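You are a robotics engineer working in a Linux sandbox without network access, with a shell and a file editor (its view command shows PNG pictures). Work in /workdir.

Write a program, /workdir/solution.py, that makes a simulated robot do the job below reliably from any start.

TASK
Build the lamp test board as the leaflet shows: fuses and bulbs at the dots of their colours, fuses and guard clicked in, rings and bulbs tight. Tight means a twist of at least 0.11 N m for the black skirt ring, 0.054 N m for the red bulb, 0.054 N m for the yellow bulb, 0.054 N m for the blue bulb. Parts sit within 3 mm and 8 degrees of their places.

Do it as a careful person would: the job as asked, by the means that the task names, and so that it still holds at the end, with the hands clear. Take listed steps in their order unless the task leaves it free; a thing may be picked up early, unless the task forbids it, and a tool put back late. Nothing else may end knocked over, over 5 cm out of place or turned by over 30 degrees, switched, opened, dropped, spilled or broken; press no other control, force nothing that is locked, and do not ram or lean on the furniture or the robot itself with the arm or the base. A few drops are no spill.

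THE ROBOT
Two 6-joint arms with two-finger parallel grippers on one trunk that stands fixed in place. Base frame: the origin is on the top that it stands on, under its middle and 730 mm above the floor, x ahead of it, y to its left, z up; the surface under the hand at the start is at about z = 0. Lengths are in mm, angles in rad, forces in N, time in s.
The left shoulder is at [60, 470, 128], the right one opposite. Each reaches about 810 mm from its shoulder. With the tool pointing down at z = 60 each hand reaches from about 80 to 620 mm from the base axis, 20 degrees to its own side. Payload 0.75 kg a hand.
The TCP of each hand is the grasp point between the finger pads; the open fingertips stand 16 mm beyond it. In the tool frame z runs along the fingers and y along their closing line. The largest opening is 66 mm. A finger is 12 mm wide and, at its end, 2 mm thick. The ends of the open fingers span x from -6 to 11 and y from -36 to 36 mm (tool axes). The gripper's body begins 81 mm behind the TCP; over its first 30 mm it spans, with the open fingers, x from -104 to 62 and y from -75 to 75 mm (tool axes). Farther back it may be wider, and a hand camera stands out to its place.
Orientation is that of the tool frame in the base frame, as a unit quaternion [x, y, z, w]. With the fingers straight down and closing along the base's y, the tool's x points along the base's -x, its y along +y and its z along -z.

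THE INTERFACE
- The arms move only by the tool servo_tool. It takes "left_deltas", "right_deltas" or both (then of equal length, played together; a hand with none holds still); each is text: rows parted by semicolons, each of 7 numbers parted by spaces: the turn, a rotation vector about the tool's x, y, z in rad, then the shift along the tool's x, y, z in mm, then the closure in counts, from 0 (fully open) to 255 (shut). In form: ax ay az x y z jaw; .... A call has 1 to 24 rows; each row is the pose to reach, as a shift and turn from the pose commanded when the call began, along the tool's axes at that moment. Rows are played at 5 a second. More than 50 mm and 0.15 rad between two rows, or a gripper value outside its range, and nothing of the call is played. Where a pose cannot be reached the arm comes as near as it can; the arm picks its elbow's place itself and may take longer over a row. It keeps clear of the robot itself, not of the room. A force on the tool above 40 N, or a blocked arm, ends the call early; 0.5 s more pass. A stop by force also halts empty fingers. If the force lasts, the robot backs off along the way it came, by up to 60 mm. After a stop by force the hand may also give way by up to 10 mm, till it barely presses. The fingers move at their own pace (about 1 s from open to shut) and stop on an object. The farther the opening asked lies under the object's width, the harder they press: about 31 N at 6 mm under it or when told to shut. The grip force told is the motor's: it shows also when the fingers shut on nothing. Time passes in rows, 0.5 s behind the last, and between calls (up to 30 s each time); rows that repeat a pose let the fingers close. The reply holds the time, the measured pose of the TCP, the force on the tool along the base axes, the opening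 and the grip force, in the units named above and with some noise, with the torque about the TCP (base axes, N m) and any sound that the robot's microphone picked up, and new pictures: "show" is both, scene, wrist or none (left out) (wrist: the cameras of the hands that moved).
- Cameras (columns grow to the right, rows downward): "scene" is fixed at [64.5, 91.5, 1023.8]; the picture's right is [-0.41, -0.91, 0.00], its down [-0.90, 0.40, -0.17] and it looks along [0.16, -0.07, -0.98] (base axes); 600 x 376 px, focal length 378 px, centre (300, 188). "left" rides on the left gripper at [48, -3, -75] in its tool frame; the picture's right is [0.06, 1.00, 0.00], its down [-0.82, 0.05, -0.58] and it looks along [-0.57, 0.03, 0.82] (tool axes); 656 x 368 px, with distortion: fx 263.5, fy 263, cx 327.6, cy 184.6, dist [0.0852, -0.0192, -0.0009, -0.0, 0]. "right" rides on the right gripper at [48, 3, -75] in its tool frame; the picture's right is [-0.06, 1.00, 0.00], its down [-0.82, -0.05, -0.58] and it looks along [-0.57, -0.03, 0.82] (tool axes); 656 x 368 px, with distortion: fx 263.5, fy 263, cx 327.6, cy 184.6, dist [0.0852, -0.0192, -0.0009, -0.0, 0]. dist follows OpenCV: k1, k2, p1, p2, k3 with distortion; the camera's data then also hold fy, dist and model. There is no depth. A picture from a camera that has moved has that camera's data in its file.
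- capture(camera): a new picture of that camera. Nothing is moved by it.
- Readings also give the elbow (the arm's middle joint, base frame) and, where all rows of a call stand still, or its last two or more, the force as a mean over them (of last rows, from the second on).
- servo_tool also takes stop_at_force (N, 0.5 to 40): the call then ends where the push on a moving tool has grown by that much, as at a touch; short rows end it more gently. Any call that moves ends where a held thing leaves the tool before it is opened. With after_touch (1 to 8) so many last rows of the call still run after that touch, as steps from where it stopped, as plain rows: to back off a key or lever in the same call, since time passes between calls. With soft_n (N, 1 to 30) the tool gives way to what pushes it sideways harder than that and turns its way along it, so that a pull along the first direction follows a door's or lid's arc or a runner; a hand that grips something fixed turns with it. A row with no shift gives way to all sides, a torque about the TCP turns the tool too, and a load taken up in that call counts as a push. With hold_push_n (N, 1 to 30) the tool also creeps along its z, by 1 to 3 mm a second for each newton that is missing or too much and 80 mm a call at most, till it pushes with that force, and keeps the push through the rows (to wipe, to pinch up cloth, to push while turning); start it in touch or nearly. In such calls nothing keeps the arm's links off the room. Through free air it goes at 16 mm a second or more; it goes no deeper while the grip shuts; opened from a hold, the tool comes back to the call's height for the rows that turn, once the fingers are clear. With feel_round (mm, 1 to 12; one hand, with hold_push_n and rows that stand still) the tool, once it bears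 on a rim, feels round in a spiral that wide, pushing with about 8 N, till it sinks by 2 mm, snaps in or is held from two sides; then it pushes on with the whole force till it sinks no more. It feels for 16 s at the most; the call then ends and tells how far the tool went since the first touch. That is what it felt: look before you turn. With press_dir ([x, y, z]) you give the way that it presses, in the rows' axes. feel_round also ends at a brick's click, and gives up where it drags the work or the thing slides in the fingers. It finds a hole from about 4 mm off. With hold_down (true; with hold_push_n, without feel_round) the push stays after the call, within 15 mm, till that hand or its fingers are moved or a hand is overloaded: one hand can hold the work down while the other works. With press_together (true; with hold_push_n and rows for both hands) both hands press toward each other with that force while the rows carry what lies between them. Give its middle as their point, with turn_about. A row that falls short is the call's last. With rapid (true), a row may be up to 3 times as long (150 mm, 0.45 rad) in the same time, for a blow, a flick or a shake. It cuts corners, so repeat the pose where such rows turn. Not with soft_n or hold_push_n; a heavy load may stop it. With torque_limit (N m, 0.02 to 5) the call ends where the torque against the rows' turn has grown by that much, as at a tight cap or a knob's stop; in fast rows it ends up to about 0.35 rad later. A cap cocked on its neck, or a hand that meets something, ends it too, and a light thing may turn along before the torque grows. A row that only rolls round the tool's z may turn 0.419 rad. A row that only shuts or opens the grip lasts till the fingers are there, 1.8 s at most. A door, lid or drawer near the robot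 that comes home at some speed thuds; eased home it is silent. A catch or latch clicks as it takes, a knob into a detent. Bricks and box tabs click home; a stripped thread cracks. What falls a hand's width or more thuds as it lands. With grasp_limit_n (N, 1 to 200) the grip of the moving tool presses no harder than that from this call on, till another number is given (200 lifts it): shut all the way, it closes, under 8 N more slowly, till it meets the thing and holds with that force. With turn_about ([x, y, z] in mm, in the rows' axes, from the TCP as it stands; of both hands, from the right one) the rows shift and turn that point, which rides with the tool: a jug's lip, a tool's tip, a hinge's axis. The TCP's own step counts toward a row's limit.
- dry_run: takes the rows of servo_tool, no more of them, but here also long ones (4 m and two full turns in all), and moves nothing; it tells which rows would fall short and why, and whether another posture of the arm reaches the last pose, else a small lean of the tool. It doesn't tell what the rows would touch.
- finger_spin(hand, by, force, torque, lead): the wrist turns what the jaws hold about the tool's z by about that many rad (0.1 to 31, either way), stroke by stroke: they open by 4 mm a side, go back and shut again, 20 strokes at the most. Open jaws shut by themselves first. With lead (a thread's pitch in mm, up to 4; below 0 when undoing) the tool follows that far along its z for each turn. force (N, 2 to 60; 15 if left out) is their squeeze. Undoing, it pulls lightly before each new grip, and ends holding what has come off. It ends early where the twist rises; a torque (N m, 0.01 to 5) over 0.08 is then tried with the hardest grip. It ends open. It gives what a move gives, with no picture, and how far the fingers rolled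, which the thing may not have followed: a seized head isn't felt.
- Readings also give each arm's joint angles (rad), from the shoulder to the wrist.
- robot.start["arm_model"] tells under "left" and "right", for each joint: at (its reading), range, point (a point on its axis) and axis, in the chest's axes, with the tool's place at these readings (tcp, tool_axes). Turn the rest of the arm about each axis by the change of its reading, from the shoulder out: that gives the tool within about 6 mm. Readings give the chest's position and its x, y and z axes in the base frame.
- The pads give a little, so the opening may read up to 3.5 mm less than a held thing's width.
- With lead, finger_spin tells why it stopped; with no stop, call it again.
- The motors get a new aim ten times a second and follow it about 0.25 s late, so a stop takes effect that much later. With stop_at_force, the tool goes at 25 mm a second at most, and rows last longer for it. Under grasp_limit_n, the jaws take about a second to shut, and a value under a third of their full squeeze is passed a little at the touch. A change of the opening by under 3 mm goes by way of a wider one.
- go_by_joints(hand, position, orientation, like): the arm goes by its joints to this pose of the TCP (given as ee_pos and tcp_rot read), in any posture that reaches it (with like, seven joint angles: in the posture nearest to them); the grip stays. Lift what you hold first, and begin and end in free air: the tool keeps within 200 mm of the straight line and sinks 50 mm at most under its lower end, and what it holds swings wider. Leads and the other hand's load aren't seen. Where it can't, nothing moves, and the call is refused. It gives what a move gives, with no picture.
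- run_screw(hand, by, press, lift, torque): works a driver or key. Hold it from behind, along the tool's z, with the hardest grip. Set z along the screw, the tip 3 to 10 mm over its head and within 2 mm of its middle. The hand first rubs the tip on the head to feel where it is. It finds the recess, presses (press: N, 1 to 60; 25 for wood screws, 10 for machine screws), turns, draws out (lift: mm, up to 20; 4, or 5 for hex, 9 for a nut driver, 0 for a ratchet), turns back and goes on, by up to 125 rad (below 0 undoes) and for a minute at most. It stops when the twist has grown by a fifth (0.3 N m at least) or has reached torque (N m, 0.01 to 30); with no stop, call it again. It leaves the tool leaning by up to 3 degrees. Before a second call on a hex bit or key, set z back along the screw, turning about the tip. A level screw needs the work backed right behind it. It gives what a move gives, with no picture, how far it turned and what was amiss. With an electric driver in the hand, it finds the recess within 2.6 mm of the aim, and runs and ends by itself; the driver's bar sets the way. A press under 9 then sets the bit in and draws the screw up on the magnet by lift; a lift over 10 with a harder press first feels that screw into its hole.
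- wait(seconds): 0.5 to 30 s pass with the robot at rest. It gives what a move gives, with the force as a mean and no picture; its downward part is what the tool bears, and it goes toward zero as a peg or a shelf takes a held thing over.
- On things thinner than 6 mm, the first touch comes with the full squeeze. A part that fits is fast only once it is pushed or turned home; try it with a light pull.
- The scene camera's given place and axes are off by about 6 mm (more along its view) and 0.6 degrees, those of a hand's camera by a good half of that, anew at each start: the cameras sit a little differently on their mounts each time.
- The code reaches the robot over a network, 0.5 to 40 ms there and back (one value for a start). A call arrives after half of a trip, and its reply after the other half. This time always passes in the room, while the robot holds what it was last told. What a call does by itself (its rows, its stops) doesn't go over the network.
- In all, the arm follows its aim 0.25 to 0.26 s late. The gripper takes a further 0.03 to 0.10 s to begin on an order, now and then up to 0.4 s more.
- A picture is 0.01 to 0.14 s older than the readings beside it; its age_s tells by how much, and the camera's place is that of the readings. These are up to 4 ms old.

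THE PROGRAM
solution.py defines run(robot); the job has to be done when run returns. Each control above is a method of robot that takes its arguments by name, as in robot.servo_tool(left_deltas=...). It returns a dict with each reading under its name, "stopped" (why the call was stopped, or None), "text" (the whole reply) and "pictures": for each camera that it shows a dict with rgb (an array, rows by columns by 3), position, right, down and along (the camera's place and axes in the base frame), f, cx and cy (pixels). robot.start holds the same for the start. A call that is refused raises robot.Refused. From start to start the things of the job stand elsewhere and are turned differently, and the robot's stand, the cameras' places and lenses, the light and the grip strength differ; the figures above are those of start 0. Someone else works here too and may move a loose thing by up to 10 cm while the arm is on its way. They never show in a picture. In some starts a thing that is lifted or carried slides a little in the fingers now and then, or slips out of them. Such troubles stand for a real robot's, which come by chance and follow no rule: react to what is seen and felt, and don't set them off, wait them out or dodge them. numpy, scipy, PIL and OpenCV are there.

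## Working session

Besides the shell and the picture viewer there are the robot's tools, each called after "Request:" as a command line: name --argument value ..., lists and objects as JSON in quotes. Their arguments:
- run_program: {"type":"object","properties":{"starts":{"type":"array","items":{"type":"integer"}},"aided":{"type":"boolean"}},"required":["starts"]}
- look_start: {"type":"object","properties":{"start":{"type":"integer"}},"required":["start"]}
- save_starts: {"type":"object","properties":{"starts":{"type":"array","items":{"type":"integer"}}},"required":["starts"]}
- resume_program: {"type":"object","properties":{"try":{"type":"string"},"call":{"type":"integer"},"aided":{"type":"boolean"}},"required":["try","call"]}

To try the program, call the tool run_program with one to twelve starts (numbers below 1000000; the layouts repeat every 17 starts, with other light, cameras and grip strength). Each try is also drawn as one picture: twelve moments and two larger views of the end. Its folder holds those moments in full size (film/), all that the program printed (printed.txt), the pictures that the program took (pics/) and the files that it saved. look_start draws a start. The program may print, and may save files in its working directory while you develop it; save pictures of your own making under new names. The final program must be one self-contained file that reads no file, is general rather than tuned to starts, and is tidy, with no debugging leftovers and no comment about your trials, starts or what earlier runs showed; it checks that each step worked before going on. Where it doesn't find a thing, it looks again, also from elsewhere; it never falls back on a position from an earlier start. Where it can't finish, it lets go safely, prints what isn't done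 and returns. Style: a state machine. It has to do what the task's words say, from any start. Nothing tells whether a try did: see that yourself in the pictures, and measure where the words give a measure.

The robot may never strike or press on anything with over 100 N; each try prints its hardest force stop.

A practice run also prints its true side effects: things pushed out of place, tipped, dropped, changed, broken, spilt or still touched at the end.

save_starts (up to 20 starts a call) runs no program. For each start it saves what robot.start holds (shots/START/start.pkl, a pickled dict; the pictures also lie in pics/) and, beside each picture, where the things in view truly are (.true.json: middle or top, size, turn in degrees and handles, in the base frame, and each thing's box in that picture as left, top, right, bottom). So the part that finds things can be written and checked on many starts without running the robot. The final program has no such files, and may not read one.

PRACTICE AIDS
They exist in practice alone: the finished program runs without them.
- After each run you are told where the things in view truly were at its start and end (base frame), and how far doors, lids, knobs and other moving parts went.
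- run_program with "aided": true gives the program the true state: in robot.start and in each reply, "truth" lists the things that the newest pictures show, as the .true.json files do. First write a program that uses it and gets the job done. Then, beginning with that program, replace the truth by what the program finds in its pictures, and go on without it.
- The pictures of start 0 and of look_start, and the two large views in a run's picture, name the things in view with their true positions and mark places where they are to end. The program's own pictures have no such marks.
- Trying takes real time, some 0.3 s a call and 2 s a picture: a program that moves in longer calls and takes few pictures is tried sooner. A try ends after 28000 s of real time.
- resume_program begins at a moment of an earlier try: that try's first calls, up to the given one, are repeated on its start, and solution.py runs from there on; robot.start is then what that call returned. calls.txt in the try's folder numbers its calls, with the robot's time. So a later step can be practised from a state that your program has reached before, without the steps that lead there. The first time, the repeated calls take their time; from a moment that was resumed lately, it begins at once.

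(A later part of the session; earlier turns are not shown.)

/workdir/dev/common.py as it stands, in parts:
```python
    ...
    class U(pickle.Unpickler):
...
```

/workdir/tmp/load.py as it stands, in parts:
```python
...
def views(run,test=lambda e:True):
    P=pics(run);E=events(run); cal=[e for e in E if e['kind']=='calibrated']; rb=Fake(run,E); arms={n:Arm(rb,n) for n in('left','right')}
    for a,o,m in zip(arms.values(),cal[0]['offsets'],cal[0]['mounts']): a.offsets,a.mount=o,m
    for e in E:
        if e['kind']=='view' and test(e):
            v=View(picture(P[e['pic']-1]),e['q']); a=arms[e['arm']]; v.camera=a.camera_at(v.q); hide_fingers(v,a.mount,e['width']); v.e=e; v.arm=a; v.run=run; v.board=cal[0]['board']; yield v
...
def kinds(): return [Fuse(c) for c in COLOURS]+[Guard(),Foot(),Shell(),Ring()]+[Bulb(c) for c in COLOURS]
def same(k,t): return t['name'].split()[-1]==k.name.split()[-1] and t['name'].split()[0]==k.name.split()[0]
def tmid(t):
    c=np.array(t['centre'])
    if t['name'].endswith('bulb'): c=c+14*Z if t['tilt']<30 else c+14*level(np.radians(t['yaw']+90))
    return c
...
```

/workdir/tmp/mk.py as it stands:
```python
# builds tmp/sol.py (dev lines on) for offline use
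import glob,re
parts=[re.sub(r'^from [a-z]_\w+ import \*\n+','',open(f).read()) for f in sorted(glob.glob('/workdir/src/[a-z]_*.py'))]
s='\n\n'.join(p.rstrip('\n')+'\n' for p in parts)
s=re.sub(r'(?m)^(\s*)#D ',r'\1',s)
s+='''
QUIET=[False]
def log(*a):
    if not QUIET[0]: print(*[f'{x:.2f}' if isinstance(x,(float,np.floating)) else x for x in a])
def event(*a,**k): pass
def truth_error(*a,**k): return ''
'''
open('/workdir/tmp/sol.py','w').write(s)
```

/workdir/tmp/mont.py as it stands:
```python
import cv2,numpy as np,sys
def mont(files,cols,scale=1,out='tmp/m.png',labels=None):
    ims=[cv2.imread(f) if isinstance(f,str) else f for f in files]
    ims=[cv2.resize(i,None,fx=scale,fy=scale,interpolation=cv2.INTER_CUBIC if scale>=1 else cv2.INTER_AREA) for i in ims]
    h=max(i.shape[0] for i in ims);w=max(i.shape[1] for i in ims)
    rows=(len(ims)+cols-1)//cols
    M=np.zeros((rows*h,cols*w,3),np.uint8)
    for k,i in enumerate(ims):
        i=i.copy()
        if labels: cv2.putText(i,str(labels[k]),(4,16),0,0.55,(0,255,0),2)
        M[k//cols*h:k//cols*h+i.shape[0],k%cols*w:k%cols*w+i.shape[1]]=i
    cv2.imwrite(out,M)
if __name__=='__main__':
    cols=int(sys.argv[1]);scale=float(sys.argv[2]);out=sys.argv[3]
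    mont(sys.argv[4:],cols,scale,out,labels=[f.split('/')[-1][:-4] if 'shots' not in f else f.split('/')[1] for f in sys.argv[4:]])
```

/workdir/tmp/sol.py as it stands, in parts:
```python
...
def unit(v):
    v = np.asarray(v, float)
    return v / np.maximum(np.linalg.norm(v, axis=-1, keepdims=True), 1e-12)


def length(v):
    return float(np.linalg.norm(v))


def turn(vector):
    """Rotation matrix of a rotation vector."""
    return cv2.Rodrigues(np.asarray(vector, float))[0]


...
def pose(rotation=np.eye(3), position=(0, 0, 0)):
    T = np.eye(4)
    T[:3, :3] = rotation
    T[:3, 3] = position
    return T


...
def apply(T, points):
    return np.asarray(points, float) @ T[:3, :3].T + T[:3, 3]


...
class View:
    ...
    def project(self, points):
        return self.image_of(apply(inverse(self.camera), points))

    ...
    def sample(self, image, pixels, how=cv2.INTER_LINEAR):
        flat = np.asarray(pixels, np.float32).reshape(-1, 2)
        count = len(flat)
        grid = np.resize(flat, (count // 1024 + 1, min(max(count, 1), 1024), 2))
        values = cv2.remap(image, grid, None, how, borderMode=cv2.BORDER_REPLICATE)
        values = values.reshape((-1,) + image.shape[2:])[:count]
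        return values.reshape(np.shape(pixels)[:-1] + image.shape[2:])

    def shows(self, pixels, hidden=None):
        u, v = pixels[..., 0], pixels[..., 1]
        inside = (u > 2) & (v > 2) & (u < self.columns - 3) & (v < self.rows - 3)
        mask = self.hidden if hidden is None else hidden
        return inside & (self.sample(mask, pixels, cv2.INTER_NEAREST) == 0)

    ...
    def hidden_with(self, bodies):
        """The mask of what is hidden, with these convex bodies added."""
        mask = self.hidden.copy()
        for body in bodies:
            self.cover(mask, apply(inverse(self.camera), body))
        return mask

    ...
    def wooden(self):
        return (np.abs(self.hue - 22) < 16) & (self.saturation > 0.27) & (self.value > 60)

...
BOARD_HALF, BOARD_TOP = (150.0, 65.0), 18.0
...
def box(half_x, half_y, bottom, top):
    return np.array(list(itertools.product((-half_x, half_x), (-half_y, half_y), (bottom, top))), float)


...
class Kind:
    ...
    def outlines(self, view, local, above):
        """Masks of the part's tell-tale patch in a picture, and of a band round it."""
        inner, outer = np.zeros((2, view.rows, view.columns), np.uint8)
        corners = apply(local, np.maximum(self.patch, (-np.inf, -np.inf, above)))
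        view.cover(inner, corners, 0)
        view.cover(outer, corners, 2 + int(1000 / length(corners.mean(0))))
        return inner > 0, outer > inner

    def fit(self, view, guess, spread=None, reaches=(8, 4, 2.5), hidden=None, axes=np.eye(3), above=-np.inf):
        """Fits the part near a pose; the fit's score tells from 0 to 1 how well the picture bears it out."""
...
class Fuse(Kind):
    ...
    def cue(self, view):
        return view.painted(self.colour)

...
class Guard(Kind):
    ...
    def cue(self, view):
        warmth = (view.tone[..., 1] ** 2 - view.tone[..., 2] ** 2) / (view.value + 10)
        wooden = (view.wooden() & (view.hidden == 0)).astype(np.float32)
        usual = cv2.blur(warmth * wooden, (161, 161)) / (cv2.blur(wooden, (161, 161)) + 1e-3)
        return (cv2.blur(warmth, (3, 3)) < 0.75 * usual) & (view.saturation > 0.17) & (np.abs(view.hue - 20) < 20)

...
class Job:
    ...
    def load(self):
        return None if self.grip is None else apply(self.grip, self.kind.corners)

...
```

View /workdir/tmp/a.png

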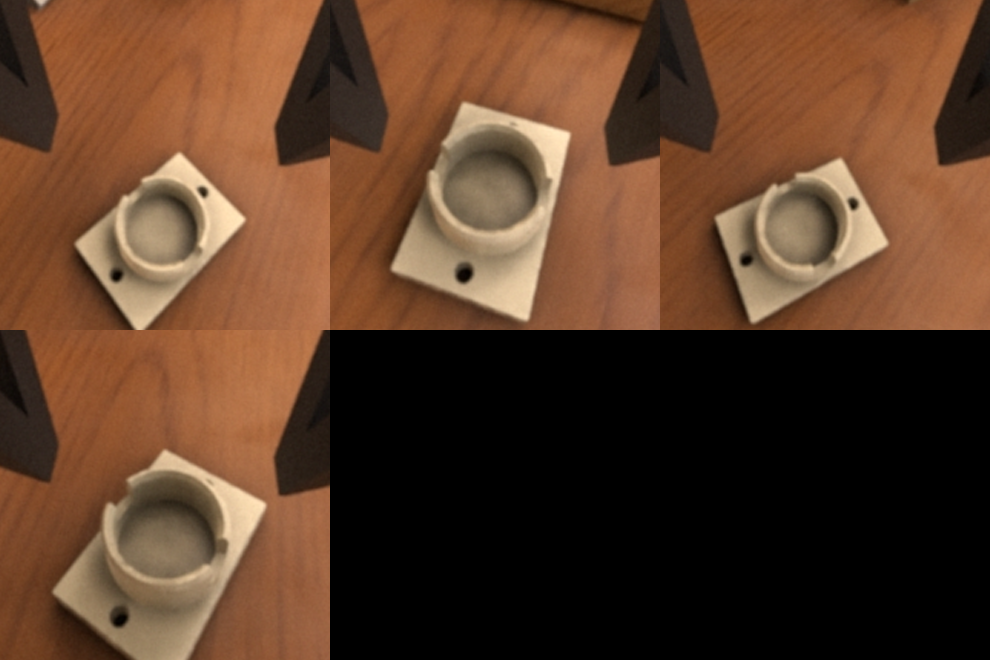

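```bash
cd /workdir && sed -n 1,140p src/b_view.py; cat src/d_fingers.py src/e_board.py | head -110; cat src/f_room.py | head -70
```

```text
from a_geom import *

# ---------------------------------------------------------------- pictures

BRIGHT = np.array([1.0, 1.0, 1.0]) / 3 ** 0.5
ANY = np.zeros(3)


class View:
    """A picture, its lens, the pose of its camera and what is hidden in it."""

    def __init__(self, picture, q=None):
        self.q, self.cues = q, {}
        self.rgb = np.asarray(picture["rgb"], np.uint8)
        self.rows, self.columns = self.rgb.shape[:2]
        self.focal = np.array([picture["f"], picture.get("fy", picture["f"])], float)
        self.centre = np.array([picture["cx"], picture["cy"]], float) - 0.5
        self.dist = np.array(picture.get("dist", np.zeros(5)), float)
        axes = np.c_[picture["right"], picture["down"], picture["along"]]
        self.told = pose(Rotation.from_matrix(axes).as_matrix(), picture["position"])
        self.camera = self.told
        smooth = cv2.GaussianBlur(self.rgb.astype(np.float32), (0, 0), 0.6)
        self.tone = np.sqrt(smooth + 8.0)
        self.hue, self.saturation, self.value = cv2.split(cv2.cvtColor(smooth, cv2.COLOR_RGB2HSV))
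        self.hidden = np.zeros((self.rows, self.columns), np.uint8)

    def image_of(self, local):
        """Pixels of points given in the camera's axes."""
        depth = np.maximum(local[..., 2], 1.0)
        x = np.clip(local[..., 0] / depth, -1.7, 1.7)
        y = np.clip(local[..., 1] / depth, -1.1, 1.1)
        k1, k2, p1, p2, k3 = self.dist
        r2 = x * x + y * y
        scale = 1 + r2 * (k1 + r2 * (k2 + r2 * k3))
        u = x * scale + 2 * p1 * x * y + p2 * (r2 + 2 * x * x)
        v = y * scale + p1 * (r2 + 2 * y * y) + 2 * p2 * x * y
        return np.stack([u, v], -1) * self.focal + self.centre

    def project(self, points):
        return self.image_of(apply(inverse(self.camera), points))

    def local_rays(self, pixels):
        flat = ((np.asarray(pixels, float) - self.centre) / self.focal).reshape(-1, 1, 2)
        flat = cv2.undistortPoints(flat, np.eye(3), self.dist).reshape(-1, 2)
        return unit(np.c_[flat, np.ones(len(flat))]).reshape(np.shape(pixels)[:-1] + (3,))

    def rays(self, pixels):
        return self.local_rays(pixels) @ self.camera[:3, :3].T

    def on_level(self, pixels, height):
        """Where the pixels' rays meet the level plane at this height."""
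        rays, eye = self.rays(pixels), self.camera[:3, 3]
        return eye + rays * ((height - eye[2]) / np.minimum(rays[..., 2:], -0.02))

    def sample(self, image, pixels, how=cv2.INTER_LINEAR):
        flat = np.asarray(pixels, np.float32).reshape(-1, 2)
        count = len(flat)
        grid = np.resize(flat, (count // 1024 + 1, min(max(count, 1), 1024), 2))
        values = cv2.remap(image, grid, None, how, borderMode=cv2.BORDER_REPLICATE)
        values = values.reshape((-1,) + image.shape[2:])[:count]
        return values.reshape(np.shape(pixels)[:-1] + image.shape[2:])

    def shows(self, pixels, hidden=None):
        u, v = pixels[..., 0], pixels[..., 1]
        inside = (u > 2) & (v > 2) & (u < self.columns - 3) & (v < self.rows - 3)
        mask = self.hidden if hidden is None else hidden
        return inside & (self.sample(mask, pixels, cv2.INTER_NEAREST) == 0)

    def cover(self, mask, local, grow=2):
        """Marks the convex body with these corners (camera axes) in a mask."""
        if local[:, 2].max() < 5:
            return
        flat = (local[:, :2] / np.maximum(local[:, 2:], 2.0)).astype(np.float32)
        frame = np.float32([[-1.5, -0.9], [1.5, -0.9], [1.5, 0.9], [-1.5, 0.9]])
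        area, hull = cv2.intersectConvexConvex(cv2.convexHull(flat * 500), frame * 500)
        if area <= 0:
            return
        hull = hull.reshape(-1, 2) / 500
        share = np.linspace(0, 1, 8, endpoint=False)[None, :, None]
        rim = (hull[:, None] * (1 - share) + np.roll(hull, -1, 0)[:, None] * share).reshape(-1, 2)
        outline = np.round(self.image_of(np.c_[rim, np.ones(len(rim))])).astype(np.int32)
        cv2.fillPoly(mask, [outline], 1)
        if grow:
            cv2.polylines(mask, [outline], True, 1, 2 * grow)

    def hidden_with(self, bodies):
        """The mask of what is hidden, with these convex bodies added."""
        mask = self.hidden.copy()
        for body in bodies:
            self.cover(mask, apply(inverse(self.camera), body))
        return mask

    def painted(self, colour):
        """The pixels of a red, yellow or blue paint."""
        middle, span, least = {"red": (-4, 13, 0.35), "yellow": (52, 14, 0.4), "blue": (225, 25, 0.2)}[colour]
        return (np.abs(wrap(self.hue - middle, 360)) < span) & (self.saturation > least) & (self.value > 55)

    def wooden(self):
        return (np.abs(self.hue - 22) < 16) & (self.saturation > 0.27) & (self.value > 60)

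    def blobs(self, mask, least=12):
        count, labels, boxes, _ = cv2.connectedComponentsWithStats((mask & (self.hidden == 0)).astype(np.uint8))
        return [Blob(self, np.argwhere(labels[v:v + high, u:u + wide] == label)[:, ::-1] + (u, v))
                for label, (u, v, wide, high, area) in enumerate(boxes) if label and area >= least]


class Blob:
    """A connected patch of pixels."""

    def __init__(self, view, pixels):
        self.view, self.pixels, self.centre = view, pixels, pixels.mean(0)
        self.oval = len(pixels) / (4 * np.pi * np.sqrt(np.linalg.det(np.cov(pixels.T, bias=True) + np.eye(2) / 12)))

    def size_at(self, height):
        """The diameter of a level disc at this height that would look as large."""
        here, right, below = self.view.on_level(self.centre + [(0, 0), (1, 0), (0, 1)], height)
        return np.sqrt(4 / np.pi * len(self.pixels) * length(np.cross(right - here, below - here)))


class Edges:
    """Points on edges: place, direction, the side that is 'inside' and the colour change toward it."""

    def __init__(self, points, along, inward, change=ANY, weight=1.0):
        self.points = np.asarray(points, float).reshape(-1, 3)
        self.along = np.broadcast_to(along, self.points.shape)
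        self.inward = np.broadcast_to(inward, self.points.shape)
        self.change = np.broadcast_to(change, self.points.shape)
        self.weight = np.broadcast_to(weight, len(self.points))

    def fields(self):
        return self.points, self.along, self.inward, self.change, self.weight

    def __len__(self):
        return len(self.points)

    def __getitem__(self, keep):
        return Edges(*(field[keep] for field in self.fields()))

    def moved(self, T):
        R = T[:3, :3]
from c_arm import *

# ---------------------------------------------------------------- the fingers in their own camera

# Corners of a finger in the tool's axes; y counts from its inner face.
TIP_NEAR, TIP_FAR, TIP_OUTER = (8.4, 0, 15.3), (-1.15, 0, 15.3), (8.63, 1.97, 15.3)
ROOT_FAR, MIDDLE_OUTER = (-19.2, 5.07, -35), (13.85, 13.08, -10)
FINGER_BODIES = (
    np.array([TIP_NEAR, TIP_FAR, TIP_OUTER, (-1.2, 2, 15.3), (-32, 8.6, -70), (-32, 26, -70), (18.5, 23, -32),
              (19, 5, -38), (20, 26, -66), (20, 7, -66)]),
    np.array([(x, y, z) for y in (5.2, 24.5) for x, z in ((19, -38), (26.5, -45), (30, -50), (32, -55), (32, -60),
                                                          (28, -66), (0, -80))]),
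)


def on_fingers(points, width):
    return [(np.asarray(points, float) + Y * width / 2) * [1, side, 1] for side in (-1, 1)]


def finger_edges(width):
    darker = -unit([1, 0.6, 0.2])
    edges = []
    for side, (near, far, outer, root, middle) in zip(
            (-1, 1), on_fingers([TIP_NEAR, TIP_FAR, TIP_OUTER, ROOT_FAR, MIDDLE_OUTER], width)):
        edges += [line(near, far, side * Y, darker, 1.0)[1:-1], line(far, root, side * Y, darker)[1:],
                  line(outer, middle, -X, darker, 1.5)[1:]]
    return joined(edges)


def hide_fingers(view, mount, width, grow=2):
    for body in FINGER_BODIES:
        for corners in on_fingers(body, width):
            view.cover(view.hidden, apply(inverse(mount), corners), grow)


def fit_fingers(view, mount, width):
    """Fits the outline of the fingers; the values are the camera's step from this mount."""
    edges = finger_edges(width)
    spread = [5, 5, 7, 0.007, 0.007, 0.007]

    def place(values):
        return inverse(mount @ step_pose(values))

    starts = [np.r_[x, y, z, 0, 0, 0] for x in (-3, 3) for y in (-3, 3) for z in (-5, 5)]
    fits = [Fit(view, lambda eye: edges, place, spread, (20, 12, 6, 2.5), start=start) for start in starts]
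    return max(fits, key=lambda fit: fit.support)
from d_fingers import *

# ---------------------------------------------------------------- the wooden base

# The base's axes: x from the red dot to the blue one, y from the fuses to the lamps, z up from the table.
COLOURS = ("red", "yellow", "blue")
BOARD_HALF, BOARD_TOP = (150.0, 65.0), 18.0
BLOCK_HALF, BLOCK_TOP = (73.6, 9.9), 22.7
LAMP_STEP, LAMP_Y, DOT_Y = 95.0, 24.0, -8.0
FUSE_STEP, FUSE_Y = 50.0, -42.0
ON_WOOD = {"red": unit([0.1, -1, -0.3]), "yellow": unit([0.3, 0.8, -0.6]), "blue": unit([-0.8, 0, 0.8])}
ON_BLACK = {"red": X, "yellow": unit([1, 0.8, 0]), "blue": unit([0, 0.4, 1])}


def lamp_dot(index):
    return np.array([(index - 1) * LAMP_STEP, DOT_Y, BOARD_TOP + 0.1])


def fuse_dot(index):
    return np.array([(index - 1) * FUSE_STEP, FUSE_Y, BLOCK_TOP + 0.1])


BOARD_EDGES = joined([rectangle([0, -0.3, BOARD_TOP], 149.05, 64.35, unit([0.5, 1, 0]), 4.0, 0.4)]
                     + [circle(lamp_dot(i), 5.94, ON_WOOD[colour], 24) for i, colour in enumerate(COLOURS)])
FUSE_DOT_EDGES = joined([circle(fuse_dot(i), 4.06, ON_BLACK[colour], 16) for i, colour in enumerate(COLOURS)])
BLOCK_EDGES = rectangle([0, FUSE_Y, BLOCK_TOP], *BLOCK_HALF, -BRIGHT, 3.0, 0.7)


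def board_edges(eye):
    far_side = ((eye - BLOCK_EDGES.points) * BLOCK_EDGES.inward).sum(1) > -8
    return joined([BOARD_EDGES, FUSE_DOT_EDGES, BLOCK_EDGES[far_side]])


def fit_board(view, board, spread, reaches, hidden=None, pivot=(0, 0, BOARD_TOP)):
    """Fits the base near this pose; the values are a step about the pivot, in the base's axes."""
    local, back = inverse(view.camera) @ board @ shift(*pivot), inverse(shift(*pivot))
    return Fit(view, board_edges, lambda values: local @ step_pose(values) @ back, spread, reaches, hidden)


def find_board(view, hidden_for=lambda board: None):
    """Searches a picture for the base by pairs of its dots; gives the best fit or None."""
    dots = [(i, view.on_level(blob.centre, BOARD_TOP + 2))
            for i, colour in enumerate(COLOURS) for blob in view.blobs(view.painted(colour))
            if blob.oval > 0.93 and 5 < blob.size_at(BOARD_TOP) < 17]
    best = None
    for (i, first), (j, second) in itertools.combinations(dots, 2):
        for dot in (lamp_dot, fuse_dot):
            if i == j or not 0.78 < length(second - first) / length(dot(j) - dot(i)) < 1.25:
                continue
            middle, eye = (first + second) / 2, view.camera[:3, 3]
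            middle = eye + (middle - eye) * length(dot(j) - dot(i)) / length(second - first)
            pivot = (dot(i) + dot(j)) / 2
            board = shift(*middle) @ spin(heading(second - first)) @ shift(*-pivot)
            fit = fit_board(view, board, [8, 8, 15, 0.08, 0.08, 0.05], (12, 8, 4, 2.5), hidden_for(board), pivot)
            if fit.support > 0.65 and fit.share > 0.3 and (best is None or fit.support > best.support):
                best = fit
            if best is not None and best.support > 0.85:
                return best
    return best


class Sighting:
    """The base as one hand's camera saw it, with the arm's motor angles."""

from e_board import *

# ---------------------------------------------------------------- what stands in the way

POLE_RADIUS = 20.0  # of the robot's mast, at the origin
STAND_HALF = 560.0  # a wall may stand right beside the robot, so the elbows stay within its width
CLUTTER_TOP, CLUTTER_SLOPE = 35.0, 2.0  # unknown things: their height at the rim, and its rise inward


def box(half_x, half_y, bottom, top):
    return np.array(list(itertools.product((-half_x, half_x), (-half_y, half_y), (bottom, top))), float)


def lathe(*profile):
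    """Corners of a round body from its (radius, height) pairs."""
    return np.vstack([circle(Z * height, radius * 1.01, count=16).points for radius, height in profile])


def hand_points(width):
    """Points on the outside of the gripper, in the tool's axes."""
    finger = [(x, y, z) for z, xs, ys in ((15.5, (-1, 8.5), (0, 2)), (7, (-4.5, 10), (1, 5.7)), (-2, (-7.5, 12), (2, 9.6)),
                                          (-15, (-12, 15), (3, 15)), (-32, (-18, 18), (5, 23)),
                                          (-55, (-27, 32), (7, 26))) for x in xs for y in ys]
    body = [(x, y, -81) for x in (-35, 0, 35) for y in (-75, -40, 0, 40, 75)]
    brackets = [(x, y, z) for x, z in ((-104, -81), (-70, -81), (65, -62), (80, -85)) for y in (-25, 25)]
    return np.vstack(on_fingers(finger, width) + [body, brackets])


class Solids:
    """Upright prisms round sets of corners."""

    def __init__(self, bodies):
        angles = np.arange(16) * np.pi / 8
        turns = [np.radians(cv2.minAreaRect(body[:, :2].astype(np.float32))[2]) + angles for body in bodies]
        self.normals = np.array([[np.cos(a), np.sin(a)] for a in turns]).reshape(-1, 2, 16)
        self.extents = np.array([(body[:, :2] @ n).max(0) for body, n in zip(bodies, self.normals)]).reshape(-1, 1, 16)
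        self.tops = np.array([body[:, 2].max() for body in bodies]).reshape(-1, 1)

    def clearances(self, points):
        aside = (points[:, :2] @ self.normals - self.extents).max(2)
        return np.maximum(aside, points[:, 2] - self.tops).min(0, initial=100.0)


class Room:
    """A map of the table: where it is bare, and where things stand that are no part of the job."""

    CELL, CORNER, CELLS = 4.0, np.array([-120.0, -720.0]), (200, 360)

    def __init__(self):
        cells = np.stack(np.meshgrid(*map(np.arange, self.CELLS), indexing="ij"), -1)
        self.places = np.dstack([self.CORNER + cells * self.CELL, np.zeros(self.CELLS)])
        self.depth = np.full(self.CELLS, -100.0)
        self.bare = np.zeros(self.CELLS)

    def inset(self, mask):
        return cv2.distanceTransform(mask.astype(np.uint8), cv2.DIST_L2, 5) * self.CELL

    def chart(self, views, known_in):
        """Maps the table from pictures; known_in(view) masks the job's own things."""
        wood, other, seen = np.zeros((3,) + self.CELLS)
        for view in views:
            pixels = view.project(self.places)
            shown = view.shows(pixels) & (unit(view.camera[:3, 3] - self.places)[..., 2] > 0.45)
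            open_to_view = shown & view.shows(pixels, known_in(view))
            wooden = view.sample(view.wooden().astype(np.uint8), pixels, cv2.INTER_NEAREST) > 0
            steepness = unit(view.camera[:3, 3] - self.places)[..., 2] ** 6
            wood += steepness * (open_to_view & wooden)
            other += steepness * (open_to_view & ~wooden)
            seen += shown
        free = cv2.morphologyEx(((seen > 0) & (wood >= 0.7 * other)).astype(np.uint8), cv2.MORPH_CLOSE, np.ones((2, 2)))
```

```bash
cd /workdir && cat > tmp/wb.py <<'E'
from load import *
import re
out={}
for run in sorted(glob.glob('runs/02[0145]_start*')+glob.glob('runs/019_*')):
    try: V=list(views(run,lambda e:e['pic']<=24))
    except Exception as e: print(run,e); continue
    for n in('left','right'):
        T,B,F=[],[],[]
        for v in V:
            if v.arm.name!=n: continue
            m=v.wooden()&(v.hidden_with([apply(v.board,box(*BOARD_HALF,0,18))])==0)
            T.append(np.median(v.rgb[m],0))
            P=apply(v.board,np.array([(x,y,18) for x in range(-140,141,5) for y in range(-25,60,5)],float)); px=v.project(P); ok=v.shows(px)
            if ok.mean()>0.5: B.append(np.median(v.sample(v.rgb,px)[ok],0))
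            F.append(v.rgb[cv2.erode(v.hidden,np.ones((15,15)))>0].mean(0))
        out[run[5:],n]=(np.array(T),np.array(B),np.array(F))
        t,b,f=(np.median(x,0) for x in (T,B,F))
        print(run[5:],n[0],t,(t/t[1])[[0,2]],b,(b/b[1])[[0,2]],f.round(),(f/f[1])[[0,2]],'sd',np.std([x/x[1] for x in T],0)[[0,2]],np.std(T,0)[1].round())
pickle.dump(out,open('tmp/wb.pkl','wb'))
E
python3 tmp/wb.py | cut -c1-150
```

```text
019_start34 l [164. 103.  64.] [1.59 0.62] [238.5 167.5  98.5] [1.42 0.59] [78. 64. 59.] [1.22 0.93] sd [0.05 0.03] 17.0
019_start34 r [120.  79.  51.] [1.52 0.65] [160.5  113.25  65.  ] [1.42 0.57] [47. 40. 37.] [1.17 0.91] sd [0.04 0.02] 4.0
019_start35 l [137.  90.  60.] [1.52 0.67] [206.  154.5  94.5] [1.33 0.61] [61. 53. 49.] [1.15 0.92] sd [0.05 0.04] 12.0
019_start35 r [145.  93.  65.] [1.56 0.7 ] [196.25 136.    79.5 ] [1.44 0.58] [65. 55. 50.] [1.17 0.9 ] sd [0.03 0.02] 12.0
019_start36 l [161.  96.  59.] [1.68 0.61] [228. 152.  86.] [1.5  0.57] [75. 60. 52.] [1.25 0.88] sd [0.05 0.03] 9.0
019_start36 r [145.  93.  62.] [1.56 0.67] [197.  138.5  81. ] [1.42 0.58] [61. 50. 44.] [1.23 0.88] sd [0.03 0.02] 6.0
019_start39 l [157. 105.  67.] [1.5  0.64] [226. 163.  98.] [1.39 0.6 ] [63. 53. 45.] [1.2  0.86] sd [0.04 0.02] 10.0
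019_start39 r [148.  96.  63.] [1.54 0.66] [196.5 138.   82. ] [1.42 0.59] [57. 48. 44.] [1.19 0.92] sd [0.03 0.02] 8.0
019_start40 l [156. 100.  63.] [1.56 0.63] [238. 177. 112.] [1.34 0.63] [61. 51. 46.] [1.18 0.9 ] sd [0.05 0.03] 11.0
019_start40 r [133.  87.  58.] [1.53 0.67] [174. 125.  76.] [1.39 0.61] [59. 50. 45.] [1.18 0.91] sd [0.03 0.02] 10.0
019_start42 l [124.  76.  44.] [1.63 0.58] [179. 126.  71.] [1.42 0.56] [47. 39. 30.] [1.21 0.79] sd [0.05 0.02] 11.0
019_start42 r [153.  91.  57.] [1.68 0.63] [208. 137.  76.] [1.52 0.55] [64. 50. 43.] [1.28 0.85] sd [0.03 0.02] 5.0
020_start36 l [161.  97.  59.] [1.66 0.61] [228.5 153.   86.5] [1.49 0.57] [75. 60. 52.] [1.25 0.87] sd [0.04 0.03] 9.0
020_start36 r [144.  93.  62.] [1.55 0.67] [197.  138.5  80.5] [1.42 0.58] [61. 50. 44.] [1.22 0.88] sd [0.03 0.02] 6.0
020_start37 l [176. 114.  72.] [1.54 0.63] [249. 179. 107.] [1.39 0.6 ] [77. 67. 62.] [1.16 0.92] sd [0.04 0.03] 13.0
020_start37 r [143.  92.  63.] [1.55 0.68] [190.5 132.   79. ] [1.44 0.6 ] [59. 46. 43.] [1.26 0.92] sd [0.04 0.02] 9.0
020_start38 l [144.  89.  54.] [1.62 0.61] [198.  136.5  78. ] [1.45 0.57] [58. 46. 37.] [1.28 0.82] sd [0.04 0.03] 8.0
020_start38 r [122.  78.  51.] [1.56 0.65] [163.5 114.   66.5] [1.43 0.58] [48. 38. 34.] [1.24 0.88] sd [0.02 0.02] 6.0
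020_start40 l [156. 100.  63.] [1.56 0.63] [238. 176. 111.] [1.35 0.63] [61. 51. 46.] [1.18 0.9 ] sd [0.05 0.03] 11.0
020_start40 r [133.  86.  58.] [1.55 0.67] [174. 125.  76.] [1.39 0.61] [59. 50. 45.] [1.18 0.91] sd [0.03 0.02] 10.0
020_start41 l [152.   96.   59.5] [1.58 0.62] [206.5 144.5  83.5] [1.43 0.58] [63. 50. 43.] [1.25 0.85] sd [0.05 0.04] 9.0
020_start41 r [141.5  89.   60.5] [1.59 0.68] [182. 127.  75.] [1.43 0.59] [68. 55. 48.] [1.23 0.88] sd [0.05 0.04] 14.0
021_start51 l [156.  96.  60.] [1.62 0.62] [227. 158.  92.] [1.44 0.58] [67. 57. 52.] [1.18 0.91] sd [0.05 0.02] 12.0
021_start51 r [151.  96.  64.] [1.57 0.67] [198.5 138.   80.5] [1.44 0.58] [61. 51. 46.] [1.2 0.9] sd [0.04 0.02] 8.0
021_start55 l [156.  97.  65.] [1.61 0.67] [223. 159.  98.] [1.4  0.62] [67. 56. 49.] [1.2  0.88] sd [0.04 0.03] 11.0
021_start55 r [133.  86.  59.] [1.55 0.69] [175.5 123.5  72. ] [1.42 0.58] [51. 42. 38.] [1.21 0.9 ] sd [0.02 0.02] 10.0
021_start58 l [134.   85.   54.5] [1.58 0.64] [184.  132.5  79. ] [1.39 0.6 ] [54. 47. 43.] [1.15 0.91] sd [0.05 0.05] 8.0
021_start58 r [137.   89.5  59. ] [1.53 0.66] [183. 134.  80.] [1.37 0.6 ] [59. 54. 49.] [1.11 0.92] sd [0.03 0.03] 7.0
021_start60 l [119.  74.  49.] [1.61 0.66] [180. 128.  76.] [1.41 0.59] [49. 39. 35.] [1.25 0.9 ] sd [0.04 0.02] 9.0
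021_start60 r [136.  95.  67.] [1.43 0.71] [182.5 136.5  84.5] [1.34 0.62] [57. 51. 48.] [1.12 0.95] sd [0.03 0.03] 9.0
021_start61 l [142.  91.  58.] [1.56 0.64] [203.  146.5  88.5] [1.39 0.6 ] [60. 49. 43.] [1.21 0.87] sd [0.04 0.03] 9.0
021_start61 r [154.  99.  67.] [1.56 0.68] [203.  141.5  82.5] [1.43 0.58] [56. 44. 41.] [1.28 0.93] sd [0.03 0.02] 8.0
021_start62 l [146.  91.  57.] [1.6  0.63] [210.  147.5  85. ] [1.42 0.58] [57. 48. 43.] [1.18 0.88] sd [0.05 0.03] 7.0
021_start62 r [153.  95.  59.] [1.61 0.62] [199.  135.   76.5] [1.47 0.57] [64. 49. 41.] [1.3  0.84] sd [0.03 0.02] 7.0
021_start63 l [166. 102.  62.] [1.63 0.61] [230.5 162.5  96.5] [1.42 0.59] [66. 53. 45.] [1.24 0.85] sd [0.04 0.02] 9.0
021_start63 r [163.  96.  59.] [1.7  0.61] [214. 141.  78.] [1.52 0.55] [61. 45. 36.] [1.34 0.79] sd [0.04 0.03] 9.0
021_start64 l [136.  90.  58.] [1.51 0.64] [204. 147.  89.] [1.39 0.61] [63. 55. 52.] [1.15 0.94] sd [0.04 0.04] 9.0
021_start64 r [126.  81.  53.] [1.56 0.65] [168. 115.  66.] [1.46 0.57] [45. 38. 34.] [1.2  0.89] sd [0.04 0.03] 6.0
021_start65 l [149.  99.  63.] [1.51 0.64] [225. 169. 105.] [1.33 0.62] [55. 49. 46.] [1.11 0.93] sd [0.04 0.03] 11.0
021_start65 r [169. 110.  73.] [1.54 0.66] [225.5 159.5  96.5] [1.41 0.61] [71. 59. 52.] [1.21 0.89] sd [0.03 0.02] 10.0
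021_start66 l [129.  85.  56.] [1.52 0.66] [186. 136.  82.] [1.37 0.6 ] [51. 43. 38.] [1.17 0.88] sd [0.04 0.03] 8.0
021_start66 r [149.  93.  62.] [1.6  0.67] [190.5 131.5  75. ] [1.45 0.57] [55. 46. 39.] [1.21 0.86] sd [0.04 0.03] 9.0
021_start67 l [144.  92.  59.] [1.57 0.64] [210. 152.  90.] [1.38 0.59] [61. 50. 46.] [1.21 0.9 ] sd [0.05 0.02] 13.0
021_start67 r [154.  97.  66.] [1.59 0.68] [204. 142.  83.] [1.44 0.58] [65. 53. 44.] [1.22 0.83] sd [0.03 0.02] 9.0
024_start68 l [130.  85.  54.] [1.53 0.64] [184. 137.  84.] [1.34 0.61] [57. 49. 44.] [1.15 0.9 ] sd [0.04 0.02] 9.0
024_start68 r [145.  94.  63.] [1.54 0.67] [190. 135.  79.] [1.41 0.59] [64. 53. 48.] [1.21 0.9 ] sd [0.03 0.02] 6.0
024_start69 l [131.  81.  52.] [1.62 0.64] [189. 134.  79.] [1.41 0.59] [54. 47. 40.] [1.15 0.86] sd [0.06 0.03] 11.0
024_start69 r [129.  84.  57.] [1.54 0.68] [174.  123.5  72.5] [1.41 0.59] [50. 43. 39.] [1.17 0.92] sd [0.04 0.02] 11.0
024_start70 l [144.  88.  54.] [1.64 0.61] [207.  144.5  84. ] [1.43 0.58] [63. 51. 45.] [1.24 0.88] sd [0.05 0.03] 14.0
024_start70 r [145.  90.  59.] [1.61 0.66] [196.5 137.5  79. ] [1.43 0.57] [58. 50. 40.] [1.15 0.81] sd [0.03 0.02] 7.0
024_start71 l [124.  86.  56.] [1.44 0.65] [184. 141.  88.] [1.3  0.62] [55. 50. 47.] [1.1  0.94] sd [0.04 0.03] 9.0
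024_start71 r [158. 105.  66.] [1.5  0.63] [215.  149.5  81. ] [1.44 0.54] [67. 56. 45.] [1.2 0.8] sd [0.04 0.02] 10.0
024_start72 l [138.  86.  52.] [1.6 0.6] [195. 138.  77.] [1.41 0.56] [58. 47. 38.] [1.25 0.8 ] sd [0.05 0.02] 10.0
024_start72 r [139.  91.  57.] [1.53 0.63] [188.5 132.5  74. ] [1.42 0.56] [57. 46. 39.] [1.23 0.85] sd [0.03 0.02] 8.0
024_start73 l [135.  81.  48.] [1.67 0.59] [193. 131.  74.] [1.47 0.56] [58. 48. 40.] [1.21 0.84] sd [0.05 0.03] 9.0
024_start73 r [154.  95.  61.] [1.62 0.64] [201.5  135.25  75.  ] [1.49 0.55] [65. 50. 43.] [1.3  0.86] sd [0.03 0.02] 8.0
024_start74 l [149.  93.  56.] [1.6 0.6] [228. 160.  96.] [1.43 0.6 ] [64. 52. 44.] [1.24 0.86] sd [0.04 0.02] 9.0
024_start74 r [137.  84.  52.] [1.63 0.62] [181. 122.  68.] [1.48 0.56] [58. 45. 38.] [1.27 0.83] sd [0.02 0.02] 7.0
024_start76 l [145.  91.  58.] [1.59 0.64] [209. 149.  89.] [1.4 0.6] [61. 51. 49.] [1.18 0.96] sd [0.05 0.03] 11.0
024_start76 r [160. 102.  65.] [1.57 0.64] [221. 155.  90.] [1.43 0.58] [62. 51. 46.] [1.21 0.9 ] sd [0.03 0.02] 6.0
024_start77 l [146.  90.  55.] [1.62 0.61] [211.5 147.5  88. ] [1.43 0.6 ] [58. 45. 38.] [1.29 0.85] sd [0.04 0.03] 10.0
024_start77 r [141.  86.  56.] [1.64 0.65] [195.5  130.75  74.  ] [1.5  0.57] [58. 44. 37.] [1.32 0.85] sd [0.03 0.02] 7.0
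024_start80 l [137.  84.  50.] [1.63 0.6 ] [206. 147.  87.] [1.4  0.59] [59. 47. 40.] [1.24 0.85] sd [0.05 0.03] 9.0
024_start80 r [141.  91.  58.] [1.55 0.64] [180.  127.5  75. ] [1.41 0.59] [59. 48. 43.] [1.23 0.88] sd [0.04 0.03] 10.0
024_start82 l [146.  95.  61.] [1.54 0.64] [211.5 155.   93. ] [1.36 0.6 ] [66. 57. 51.] [1.15 0.89] sd [0.04 0.03] 9.0
024_start82 r [156.  96.  65.] [1.62 0.68] [210. 143.  82.] [1.47 0.57] [61. 49. 42.] [1.27 0.87] sd [0.02 0.03] 8.0
025_start102 l [147.  90.  56.] [1.63 0.62] [210. 147.  85.] [1.43 0.58] [70. 57. 49.] [1.24 0.86] sd [0.05 0.03] 10.0
025_start102 r [140.  92.  63.] [1.52 0.68] [181.5 133.   79. ] [1.36 0.59] [56. 47. 43.] [1.17 0.9 ] sd [0.02 0.02] 5.0
025_start39 l [157. 105.  67.] [1.5  0.64] [228. 164.  98.] [1.39 0.6 ] [63. 53. 45.] [1.21 0.86] sd [0.04 0.02] 10.0
025_start39 r [148.  96.  63.] [1.54 0.66] [196.   138.5   82.25] [1.42 0.59] [57. 48. 44.] [1.19 0.92] sd [0.03 0.02] 7.0
025_start65 l [149.  99.  62.] [1.51 0.63] [226. 169. 105.] [1.34 0.62] [55. 49. 46.] [1.11 0.93] sd [0.04 0.02] 11.0
025_start65 r [169. 110.  72.] [1.54 0.65] [225.5 159.5  96.5] [1.41 0.61] [71. 59. 52.] [1.21 0.88] sd [0.03 0.02] 10.0
025_start75 l [137.  88.  56.] [1.56 0.64] [182. 127.  74.] [1.43 0.58] [64. 54. 44.] [1.19 0.82] sd [0.04 0.04] 7.0
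025_start75 r [160.  93.  57.] [1.72 0.61] [208.5 138.5  77. ] [1.51 0.56] [62. 50. 41.] [1.24 0.83] sd [0.04 0.03] 9.0
025_start78 l [134.  82.  51.] [1.63 0.62] [186.  130.5  76. ] [1.43 0.58] [61. 48. 43.] [1.27 0.9 ] sd [0.05 0.03] 10.0
025_start78 r [142.  93.  63.] [1.53 0.68] [183. 132.  78.] [1.39 0.59] [52. 44. 40.] [1.19 0.91] sd [0.03 0.02] 8.0
025_start79 l [139.  88.  55.] [1.58 0.62] [206. 148.  87.] [1.39 0.59] [59. 51. 44.] [1.16 0.88] sd [0.03 0.03] 10.0
025_start79 r [137.  88.  56.] [1.56 0.64] [182.5 128.5  72.5] [1.42 0.56] [49. 40. 33.] [1.21 0.82] sd [0.03 0.02] 4.0
025_start81 l [139.  87.  54.] [1.6  0.62] [208.5 148.   87.5] [1.41 0.59] [53. 44. 39.] [1.19 0.88] sd [0.05 0.04] 10.0
025_start81 r [131.  87.  61.] [1.51 0.7 ] [180.5 129.   76. ] [1.4  0.59] [59. 52. 46.] [1.15 0.9 ] sd [0.03 0.03] 9.0
025_start83 l [143.  88.  55.] [1.62 0.62] [208. 142.  78.] [1.46 0.55] [59. 49. 42.] [1.21 0.87] sd [0.04 0.02] 9.0
025_start83 r [133.  87.  56.] [1.53 0.64] [184.  128.5  72.5] [1.43 0.56] [59. 49. 43.] [1.21 0.87] sd [0.03 0.02] 7.0
025_start84 l [147.  96.  61.] [1.53 0.64] [212. 151.  90.] [1.4 0.6] [67. 54. 46.] [1.25 0.86] sd [0.04 0.02] 10.0
025_start84 r [157. 105.  66.] [1.5  0.63] [208. 148.  86.] [1.41 0.58] [68. 57. 48.] [1.19 0.85] sd [0.03 0.02] 10.0
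025_start85 l [160.  94.  54.] [1.7  0.57] [223. 148.  79.] [1.51 0.53] [73. 58. 46.] [1.26 0.8 ] sd [0.04 0.02] 9.0
025_start85 r [129.  88.  59.] [1.47 0.67] [171. 128.  78.] [1.34 0.61] [52. 46. 42.] [1.13 0.91] sd [0.03 0.02] 8.0
025_start97 l [154.  95.  57.] [1.62 0.6 ] [225.5 159.   93. ] [1.42 0.58] [72. 57. 50.] [1.26 0.87] sd [0.05 0.03] 12.0
025_start97 r [139.  90.  56.] [1.54 0.62] [182. 129.  76.] [1.41 0.59] [59. 50. 43.] [1.18 0.87] sd [0.04 0.03] 9.0
```

```bash
cd /workdir && cat tmp/mk.py; cat > tmp/wb2.py <<'E'
from load import *
import re
K={k.name:k for k in kinds()}; out=[]
def P(s): v=np.array(s.split(),float); return pose(turn(np.radians(v[3:])),v[:3])
for run in sorted(glob.glob('runs/02[0145]_start*')):
    todo={}
    for l in open(run+'/log.txt'):
        m=re.match(r'\[(\d+) p(\d+) (\d+)s\] +(.*)',l)
        if not m: continue
        x=m.group(4); B=re.findall(r'\[([^\]]*)\]',x)
        if x.startswith('PLAN'): k=K['clear guard' if 'guard' in x else ' '.join(x.split()[1:3])]; src=P(B[0])
        if x.startswith('seen') and float(x.split()[1])>0.25 and 'none' not in x: todo[int(m.group(2))]=(k,src@P(B[0]))
    try: V=list(views(run,lambda e:e['pic'] in todo or e['pic']<=24))
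    except Exception as e: continue
    first=[]
    for p,(k,T) in todo.items():
        if all(length(T[:3,3]-U[:3,3])>15 for _,U in first): first.append((k,T))
    for v in V:
        p=v.e['pic']
        for k,T in [todo[p]] if p in todo else first:
            mid=apply(T,k.middle)
            if p not in todo and not (unit(v.camera[:3,3]-mid)[2]>0.55 and v.shows(v.project(mid)) and any(same(k,t) and length(tmid(t)-mid)<18 for t in v.e['truth'] or [])): continue
            f=k.fit(v,T)
            if f.support<0.55 or f.share<0.6: continue
            sm=cv2.GaussianBlur(v.rgb.astype(np.float32),(0,0),0.6)
            px=[sm[m&(v.hidden==0)] for m in k.outlines(v,f.local,-np.inf)]
            px=[a[np.random.permutation(len(a))[:300]].round().astype(np.uint8) for a in px]
            out.append(dict(run=run[5:],arm=v.arm.name,pic=p,kind=k.name,close=p in todo,support=f.support,score=f.score,inner=px[0],outer=px[1]))
pickle.dump(out,open('tmp/wb2.pkl','wb')); print(len(out))
E
time python3 tmp/wb2.py
```

```text
# builds tmp/sol.py (dev lines on) for offline use
import glob,re
parts=[re.sub(r'^from [a-z]_\w+ import \*\n+','',open(f).read()) for f in sorted(glob.glob('/workdir/src/[a-z]_*.py'))]
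s='\n\n'.join(p.rstrip('\n')+'\n' for p in parts)
s=re.sub(r'(?m)^(\s*)#D ',r'\1',s)
s+='''
QUIET=[False]
def log(*a):
    if not QUIET[0]: print(*[f'{x:.2f}' if isinstance(x,(float,np.floating)) else x for x in a])
def event(*a,**k): pass
def truth_error(*a,**k): return ''
'''
open('/workdir/tmp/sol.py','w').write(s)
3477
real	1m8.797s
user	1m8.222s
sys	0m0.825s
```

```bash
cd /workdir && cat > tmp/wb3.py <<'E'
from load import *
D=pickle.load(open('tmp/wb2.pkl','rb')); W=pickle.load(open('tmp/wb.pkl','rb'))
ch=lambda c: np.log(c[...,[0,2]]/c[...,[1]])
rows=[]
for key,(T,B,F) in W.items():
    f=[np.median(d['inner'][d['inner'].max(1)<250],0) for d in D if (d['run'],d['arm'])==key and d['kind']=='cream foot' and (d['inner'].max(1)<250).sum()>20]
    if len(f)>2: 
        Bo=B[B.max(1)<245]; Bd=B[np.argsort(B[:,1])[:max(len(B)//2,1)]]
        rows.append([np.median(ch(np.array(x)),0) for x in (f,T,Bo,Bd,F)]+[[key[1]=='left']*2])
R=np.array(rows,float)
for side in (1,0):
    r=R[R[:,5,0]==side]; print(len(r),'means',r.mean(0)[:5].round(3).tolist())
    print(' raw',r[:,0].std(0)*100,*[(n,((r[:,0]-r[:,i]).std(0)*100)) for i,n in((1,'table'),(2,'base'),(3,'darkbase'),(4,'fing'))],((r[:,0]-r[:,[1,3,4]].mean(1)).std(0)*100))
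for k in kinds():
    s=np.array([(d['score']/d['support'],d['support'],d['close']) for d in D if d['kind']==k.name])
    print(k.name,*[(int((s[:,2]==c).sum()),np.percentile(s[s[:,2]==c,0],[0,2,10,30]),np.percentile(s[s[:,2]==c,1],[0,2,10,50])) for c in (1,0)])
E
python3 tmp/wb3.py | sed 's/array//g'
```

```text
37 means [[0.103, -0.17], [0.459, -0.462], [0.342, -0.526], [0.349, -0.543], [0.185, -0.125]]
 raw [3.1  2.94] ('table', ([1.3 , 1.62])) ('base', ([0.76, 1.38])) ('darkbase', ([0.84, 1.27])) ('fing', ([2.07, 1.53])) [1.12 1.1 ]
26 means [[0.123, -0.189], [0.442, -0.418], [0.353, -0.539], [0.355, -0.544], [0.177, -0.114]]
 raw [3.69 2.92] ('table', ([2.32, 1.92])) ('base', ([1.57, 1.57])) ('darkbase', ([1.7 , 1.42])) ('fing', ([1.6 , 2.15])) [1.63 1.62]
red fuse (49, ([1., 1., 1., 1.]), ([0.76, 0.79, 0.84, 0.9 ])) (266, ([0.69, 0.75, 0.87, 0.95]), ([0.65, 0.72, 0.78, 0.87]))
yellow fuse (44, ([0.8 , 0.97, 1.  , 1.  ]), ([0.62, 0.76, 0.85, 0.91])) (334, ([0.59, 0.81, 1.  , 1.  ]), ([0.58, 0.61, 0.76, 0.87]))
blue fuse (50, ([1., 1., 1., 1.]), ([0.85, 0.85, 0.87, 0.91])) (292, ([0.73, 0.9 , 0.99, 1.  ]), ([0.64, 0.73, 0.77, 0.86]))
clear guard (21, ([1., 1., 1., 1.]), ([0.98, 0.98, 0.99, 1.  ])) (22, ([1., 1., 1., 1.]), ([0.61, 0.65, 0.74, 0.96]))
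cream foot (117, ([0.32, 0.71, 1.  , 1.  ]), ([0.74, 0.79, 0.86, 0.93])) (472, ([0.32, 0.63, 0.89, 1.  ]), ([0.55, 0.6 , 0.74, 0.89]))
brass shell (124, ([1., 1., 1., 1.]), ([0.69, 0.73, 0.79, 0.87])) (530, ([0.66, 0.99, 1.  , 1.  ]), ([0.6 , 0.72, 0.78, 0.88]))
black ring (114, ([1., 1., 1., 1.]), ([0.83, 0.85, 0.86, 0.9 ])) (456, ([0.76, 1.  , 1.  , 1.  ]), ([0.66, 0.76, 0.84, 0.93]))
red bulb (28, ([1., 1., 1., 1.]), ([0.83, 0.87, 0.92, 0.99])) (144, ([0.96, 1.  , 1.  , 1.  ]), ([0.56, 0.67, 0.85, 0.96]))
yellow bulb (29, ([1., 1., 1., 1.]), ([0.97, 0.98, 0.98, 1.  ])) (188, ([1., 1., 1., 1.]), ([0.56, 0.67, 0.92, 0.97]))
blue bulb (41, ([1., 1., 1., 1.]), ([0.84, 0.92, 0.96, 1.  ])) (156, ([1., 1., 1., 1.]), ([0.56, 0.68, 0.76, 0.94]))
```

```bash
cd /workdir && cat > tmp/wb4.py <<'E'
from load import *
D=pickle.load(open('tmp/wb2.pkl','rb')); W=pickle.load(open('tmp/wb.pkl','rb'))
REF=np.array([200,141,82.5])
class Px(View):
    def __init__(s,a,g):
        s.glare=a.max(1)[None]>240
        s.hue,s.saturation,s.value=cv2.split(cv2.cvtColor((a*g).astype(np.float32)[None],cv2.COLOR_RGB2HSV))
def gains(d,mode):
    if mode==0: return np.ones(3)
    B=W[d['run'],d['arm']][1]; g=np.median(REF/B/(REF/B)[:,[1]],0)
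    return g if mode==1 else g*np.median(REF[1]/B[:,1])**0.7
def test(name,cue,mode):
    o=[]
    for d in D:
        if d['kind']==name and len(d['outer']) and len(d['inner']):
            g=gains(d,mode); i,u=(cue(Px(d[x],g)).mean() for x in('inner','outer')); o.append((i-0.5*u,u))
    o=np.array(o); return f"{np.percentile(o[:,0],[0,1,5,20,50])} out {np.percentile(o[:,1],[50,90,99])}"
if __name__=='__main__':
  for k in kinds():
    if k.name!='clear guard': print(k.name,k.contrast,*[test(k.name,k.cue,m) for m in (0,2)])
  for s in (0.33,0.36,0.39,0.42):
    for h in (26,29):
        print(s,h,test('cream foot',lambda v:(v.saturation<s)&(v.value>80)&((abs(v.hue-50)<h)|v.glare),2))
  for a,b in ((0.36,0.008),(0.38,0.01),(0.38,0.015),(0.4,0.02)):
        print(a,b,test('cream foot',lambda v:(v.saturation<np.minimum(a+b*(v.hue-33),0.43))&(v.value>80)&((abs(v.hue-50)<28)|v.glare),2))
E
python3 tmp/wb4.py
```

```text
red fuse 0.65 [0.45 0.48 0.54 0.6  0.71] out [0.   0.01 0.02] [0.42 0.49 0.55 0.6  0.7 ] out [0.   0.01 0.02]
yellow fuse 0.65 [0.37 0.5  0.6  0.72 0.81] out [0.03 0.07 0.14] [0.38 0.52 0.66 0.74 0.83] out [0.03 0.05 0.11]
blue fuse 0.65 [0.48 0.57 0.63 0.69 0.77] out [0.   0.01 0.04] [0.48 0.56 0.63 0.69 0.78] out [0.   0.01 0.03]
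cream foot 0.65 [0.21 0.36 0.5  0.74 0.84] out [0.   0.01 0.07] [0.3  0.44 0.64 0.74 0.84] out [0.   0.01 0.06]
brass shell 0.6 [0.37 0.55 0.76 0.85 0.89] out [0.04 0.11 0.22] [0.32 0.53 0.75 0.85 0.89] out [0.03 0.1  0.17]
black ring 0.5 [0.37 0.45 0.58 0.72 0.8 ] out [0.   0.   0.07] [0.51 0.56 0.63 0.73 0.8 ] out [0.   0.   0.07]
red bulb 0.75 [0.76 0.78 0.84 0.87 0.9 ] out [0.   0.03 0.05] [0.77 0.78 0.84 0.87 0.9 ] out [0.   0.03 0.05]
yellow bulb 0.75 [0.77 0.81 0.86 0.92 0.95] out [0.02 0.05 0.11] [0.79 0.8  0.88 0.93 0.95] out [0.01 0.03 0.05]
blue bulb 0.75 [0.8  0.85 0.88 0.91 0.93] out [0.   0.07 0.15] [0.84 0.84 0.89 0.91 0.93] out [0.   0.07 0.13]
0.33 26 [0.3  0.44 0.65 0.75 0.85] out [0.   0.01 0.07]
0.33 29 [0.31 0.45 0.64 0.75 0.85] out [0.   0.01 0.11]
0.36 26 [0.33 0.48 0.75 0.82 0.88] out [0.   0.02 0.07]
0.36 29 [0.34 0.49 0.75 0.82 0.88] out [0.   0.02 0.11]
0.39 26 [0.34 0.51 0.79 0.85 0.9 ] out [0.   0.03 0.08]
0.39 29 [0.34 0.5  0.79 0.85 0.9 ] out [0.   0.04 0.13]
0.42 26 [0.36 0.53 0.81 0.87 0.91] out [0.   0.05 0.1 ]
0.42 29 [0.36 0.52 0.81 0.87 0.91] out [0.01 0.07 0.16]
0.36 0.008 [0.31 0.48 0.74 0.81 0.86] out [0.   0.01 0.1 ]
0.38 0.01 [0.32 0.49 0.76 0.82 0.87] out [0.   0.01 0.1 ]
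0.38 0.015 [0.31 0.49 0.75 0.81 0.86] out [0.   0.   0.09]
0.4 0.02 [0.32 0.49 0.76 0.81 0.86] out [0.   0.   0.09]
```

```bash
cd /workdir && cat > tmp/wb5.py <<'E'
from wb4 import *
cue=lambda v:(v.saturation<0.38)&(v.value>80)&((abs(v.hue-50)<26)|v.glare)
o=[]
for d in D:
    if d['kind']=='cream foot' and len(d['inner']):
        v=Px(d['inner'],gains(d,2)); c=cue(v); m=~c
        if m.any(): o.append((c.mean(),d['run'],d['pic'],d['close'],d['support'],*[np.percentile(x[m],[20,50,80]).round(2) for x in(v.hue,v.saturation,v.value)]))
for x in sorted(o,key=lambda x:x[0])[:14]: print(*[f'{y:.2f}' if isinstance(y,float) else y for y in x])
E
python3 tmp/wb5.py
```

```text
0.34 025_start81 15 False 0.60 [219.47 220.81 223.8 ] [0.4  0.58 0.66] [144.96 178.1  193.61]
0.40 024_start72 3 False 0.61 [36.34 44.33 46.38] [0.52 0.71 0.83] [140.68 207.57 224.31]
0.42 021_start55 3 False 0.71 [37.68 50.84 56.55] [0.51 0.7  0.79] [170.12 234.84 235.77]
0.44 020_start38 3 False 0.59 [31.59 44.57 46.21] [0.54 0.73 0.84] [119.25 225.96 241.49]
0.45 021_start67 5 False 0.59 [3.67 4.19 7.29] [0.51 0.74 0.77] [158.65 195.64 222.9 ]
0.48 024_start74 15 False 0.76 [ 26.97 221.14 224.42] [0.41 0.57 0.64] [117.61 138.24 163.56]
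0.50 020_start40 15 False 0.68 [ 25.66 220.18 222.52] [0.4  0.56 0.63] [114.27 139.69 158.65]
0.51 024_start72 20 False 0.65 [28.24 42.17 45.47] [0.53 0.74 0.85] [100.69 184.73 214.16]
0.52 020_start38 20 False 0.66 [26.48 42.03 44.96] [0.53 0.74 0.85] [108.9  200.08 223.97]
0.53 021_start55 20 False 0.60 [28.57 42.9  46.75] [0.52 0.75 0.85] [120.56 220.05 235.58]
0.53 024_start72 12 False 0.73 [26.11 40.89 43.94] [0.5  0.69 0.83] [104.43 189.82 228.82]
0.57 024_start72 15 False 0.55 [33.62 42.85 44.83] [0.53 0.74 0.85] [114.   215.3  232.98]
0.58 020_start38 12 False 0.71 [26.15 40.82 43.94] [0.49 0.74 0.86] [105.45 192.98 232.03]
0.62 025_start84 15 False 0.75 [27.15 38.75 43.6 ] [0.47 0.67 0.84] [114.49 216.25 246.39]
```

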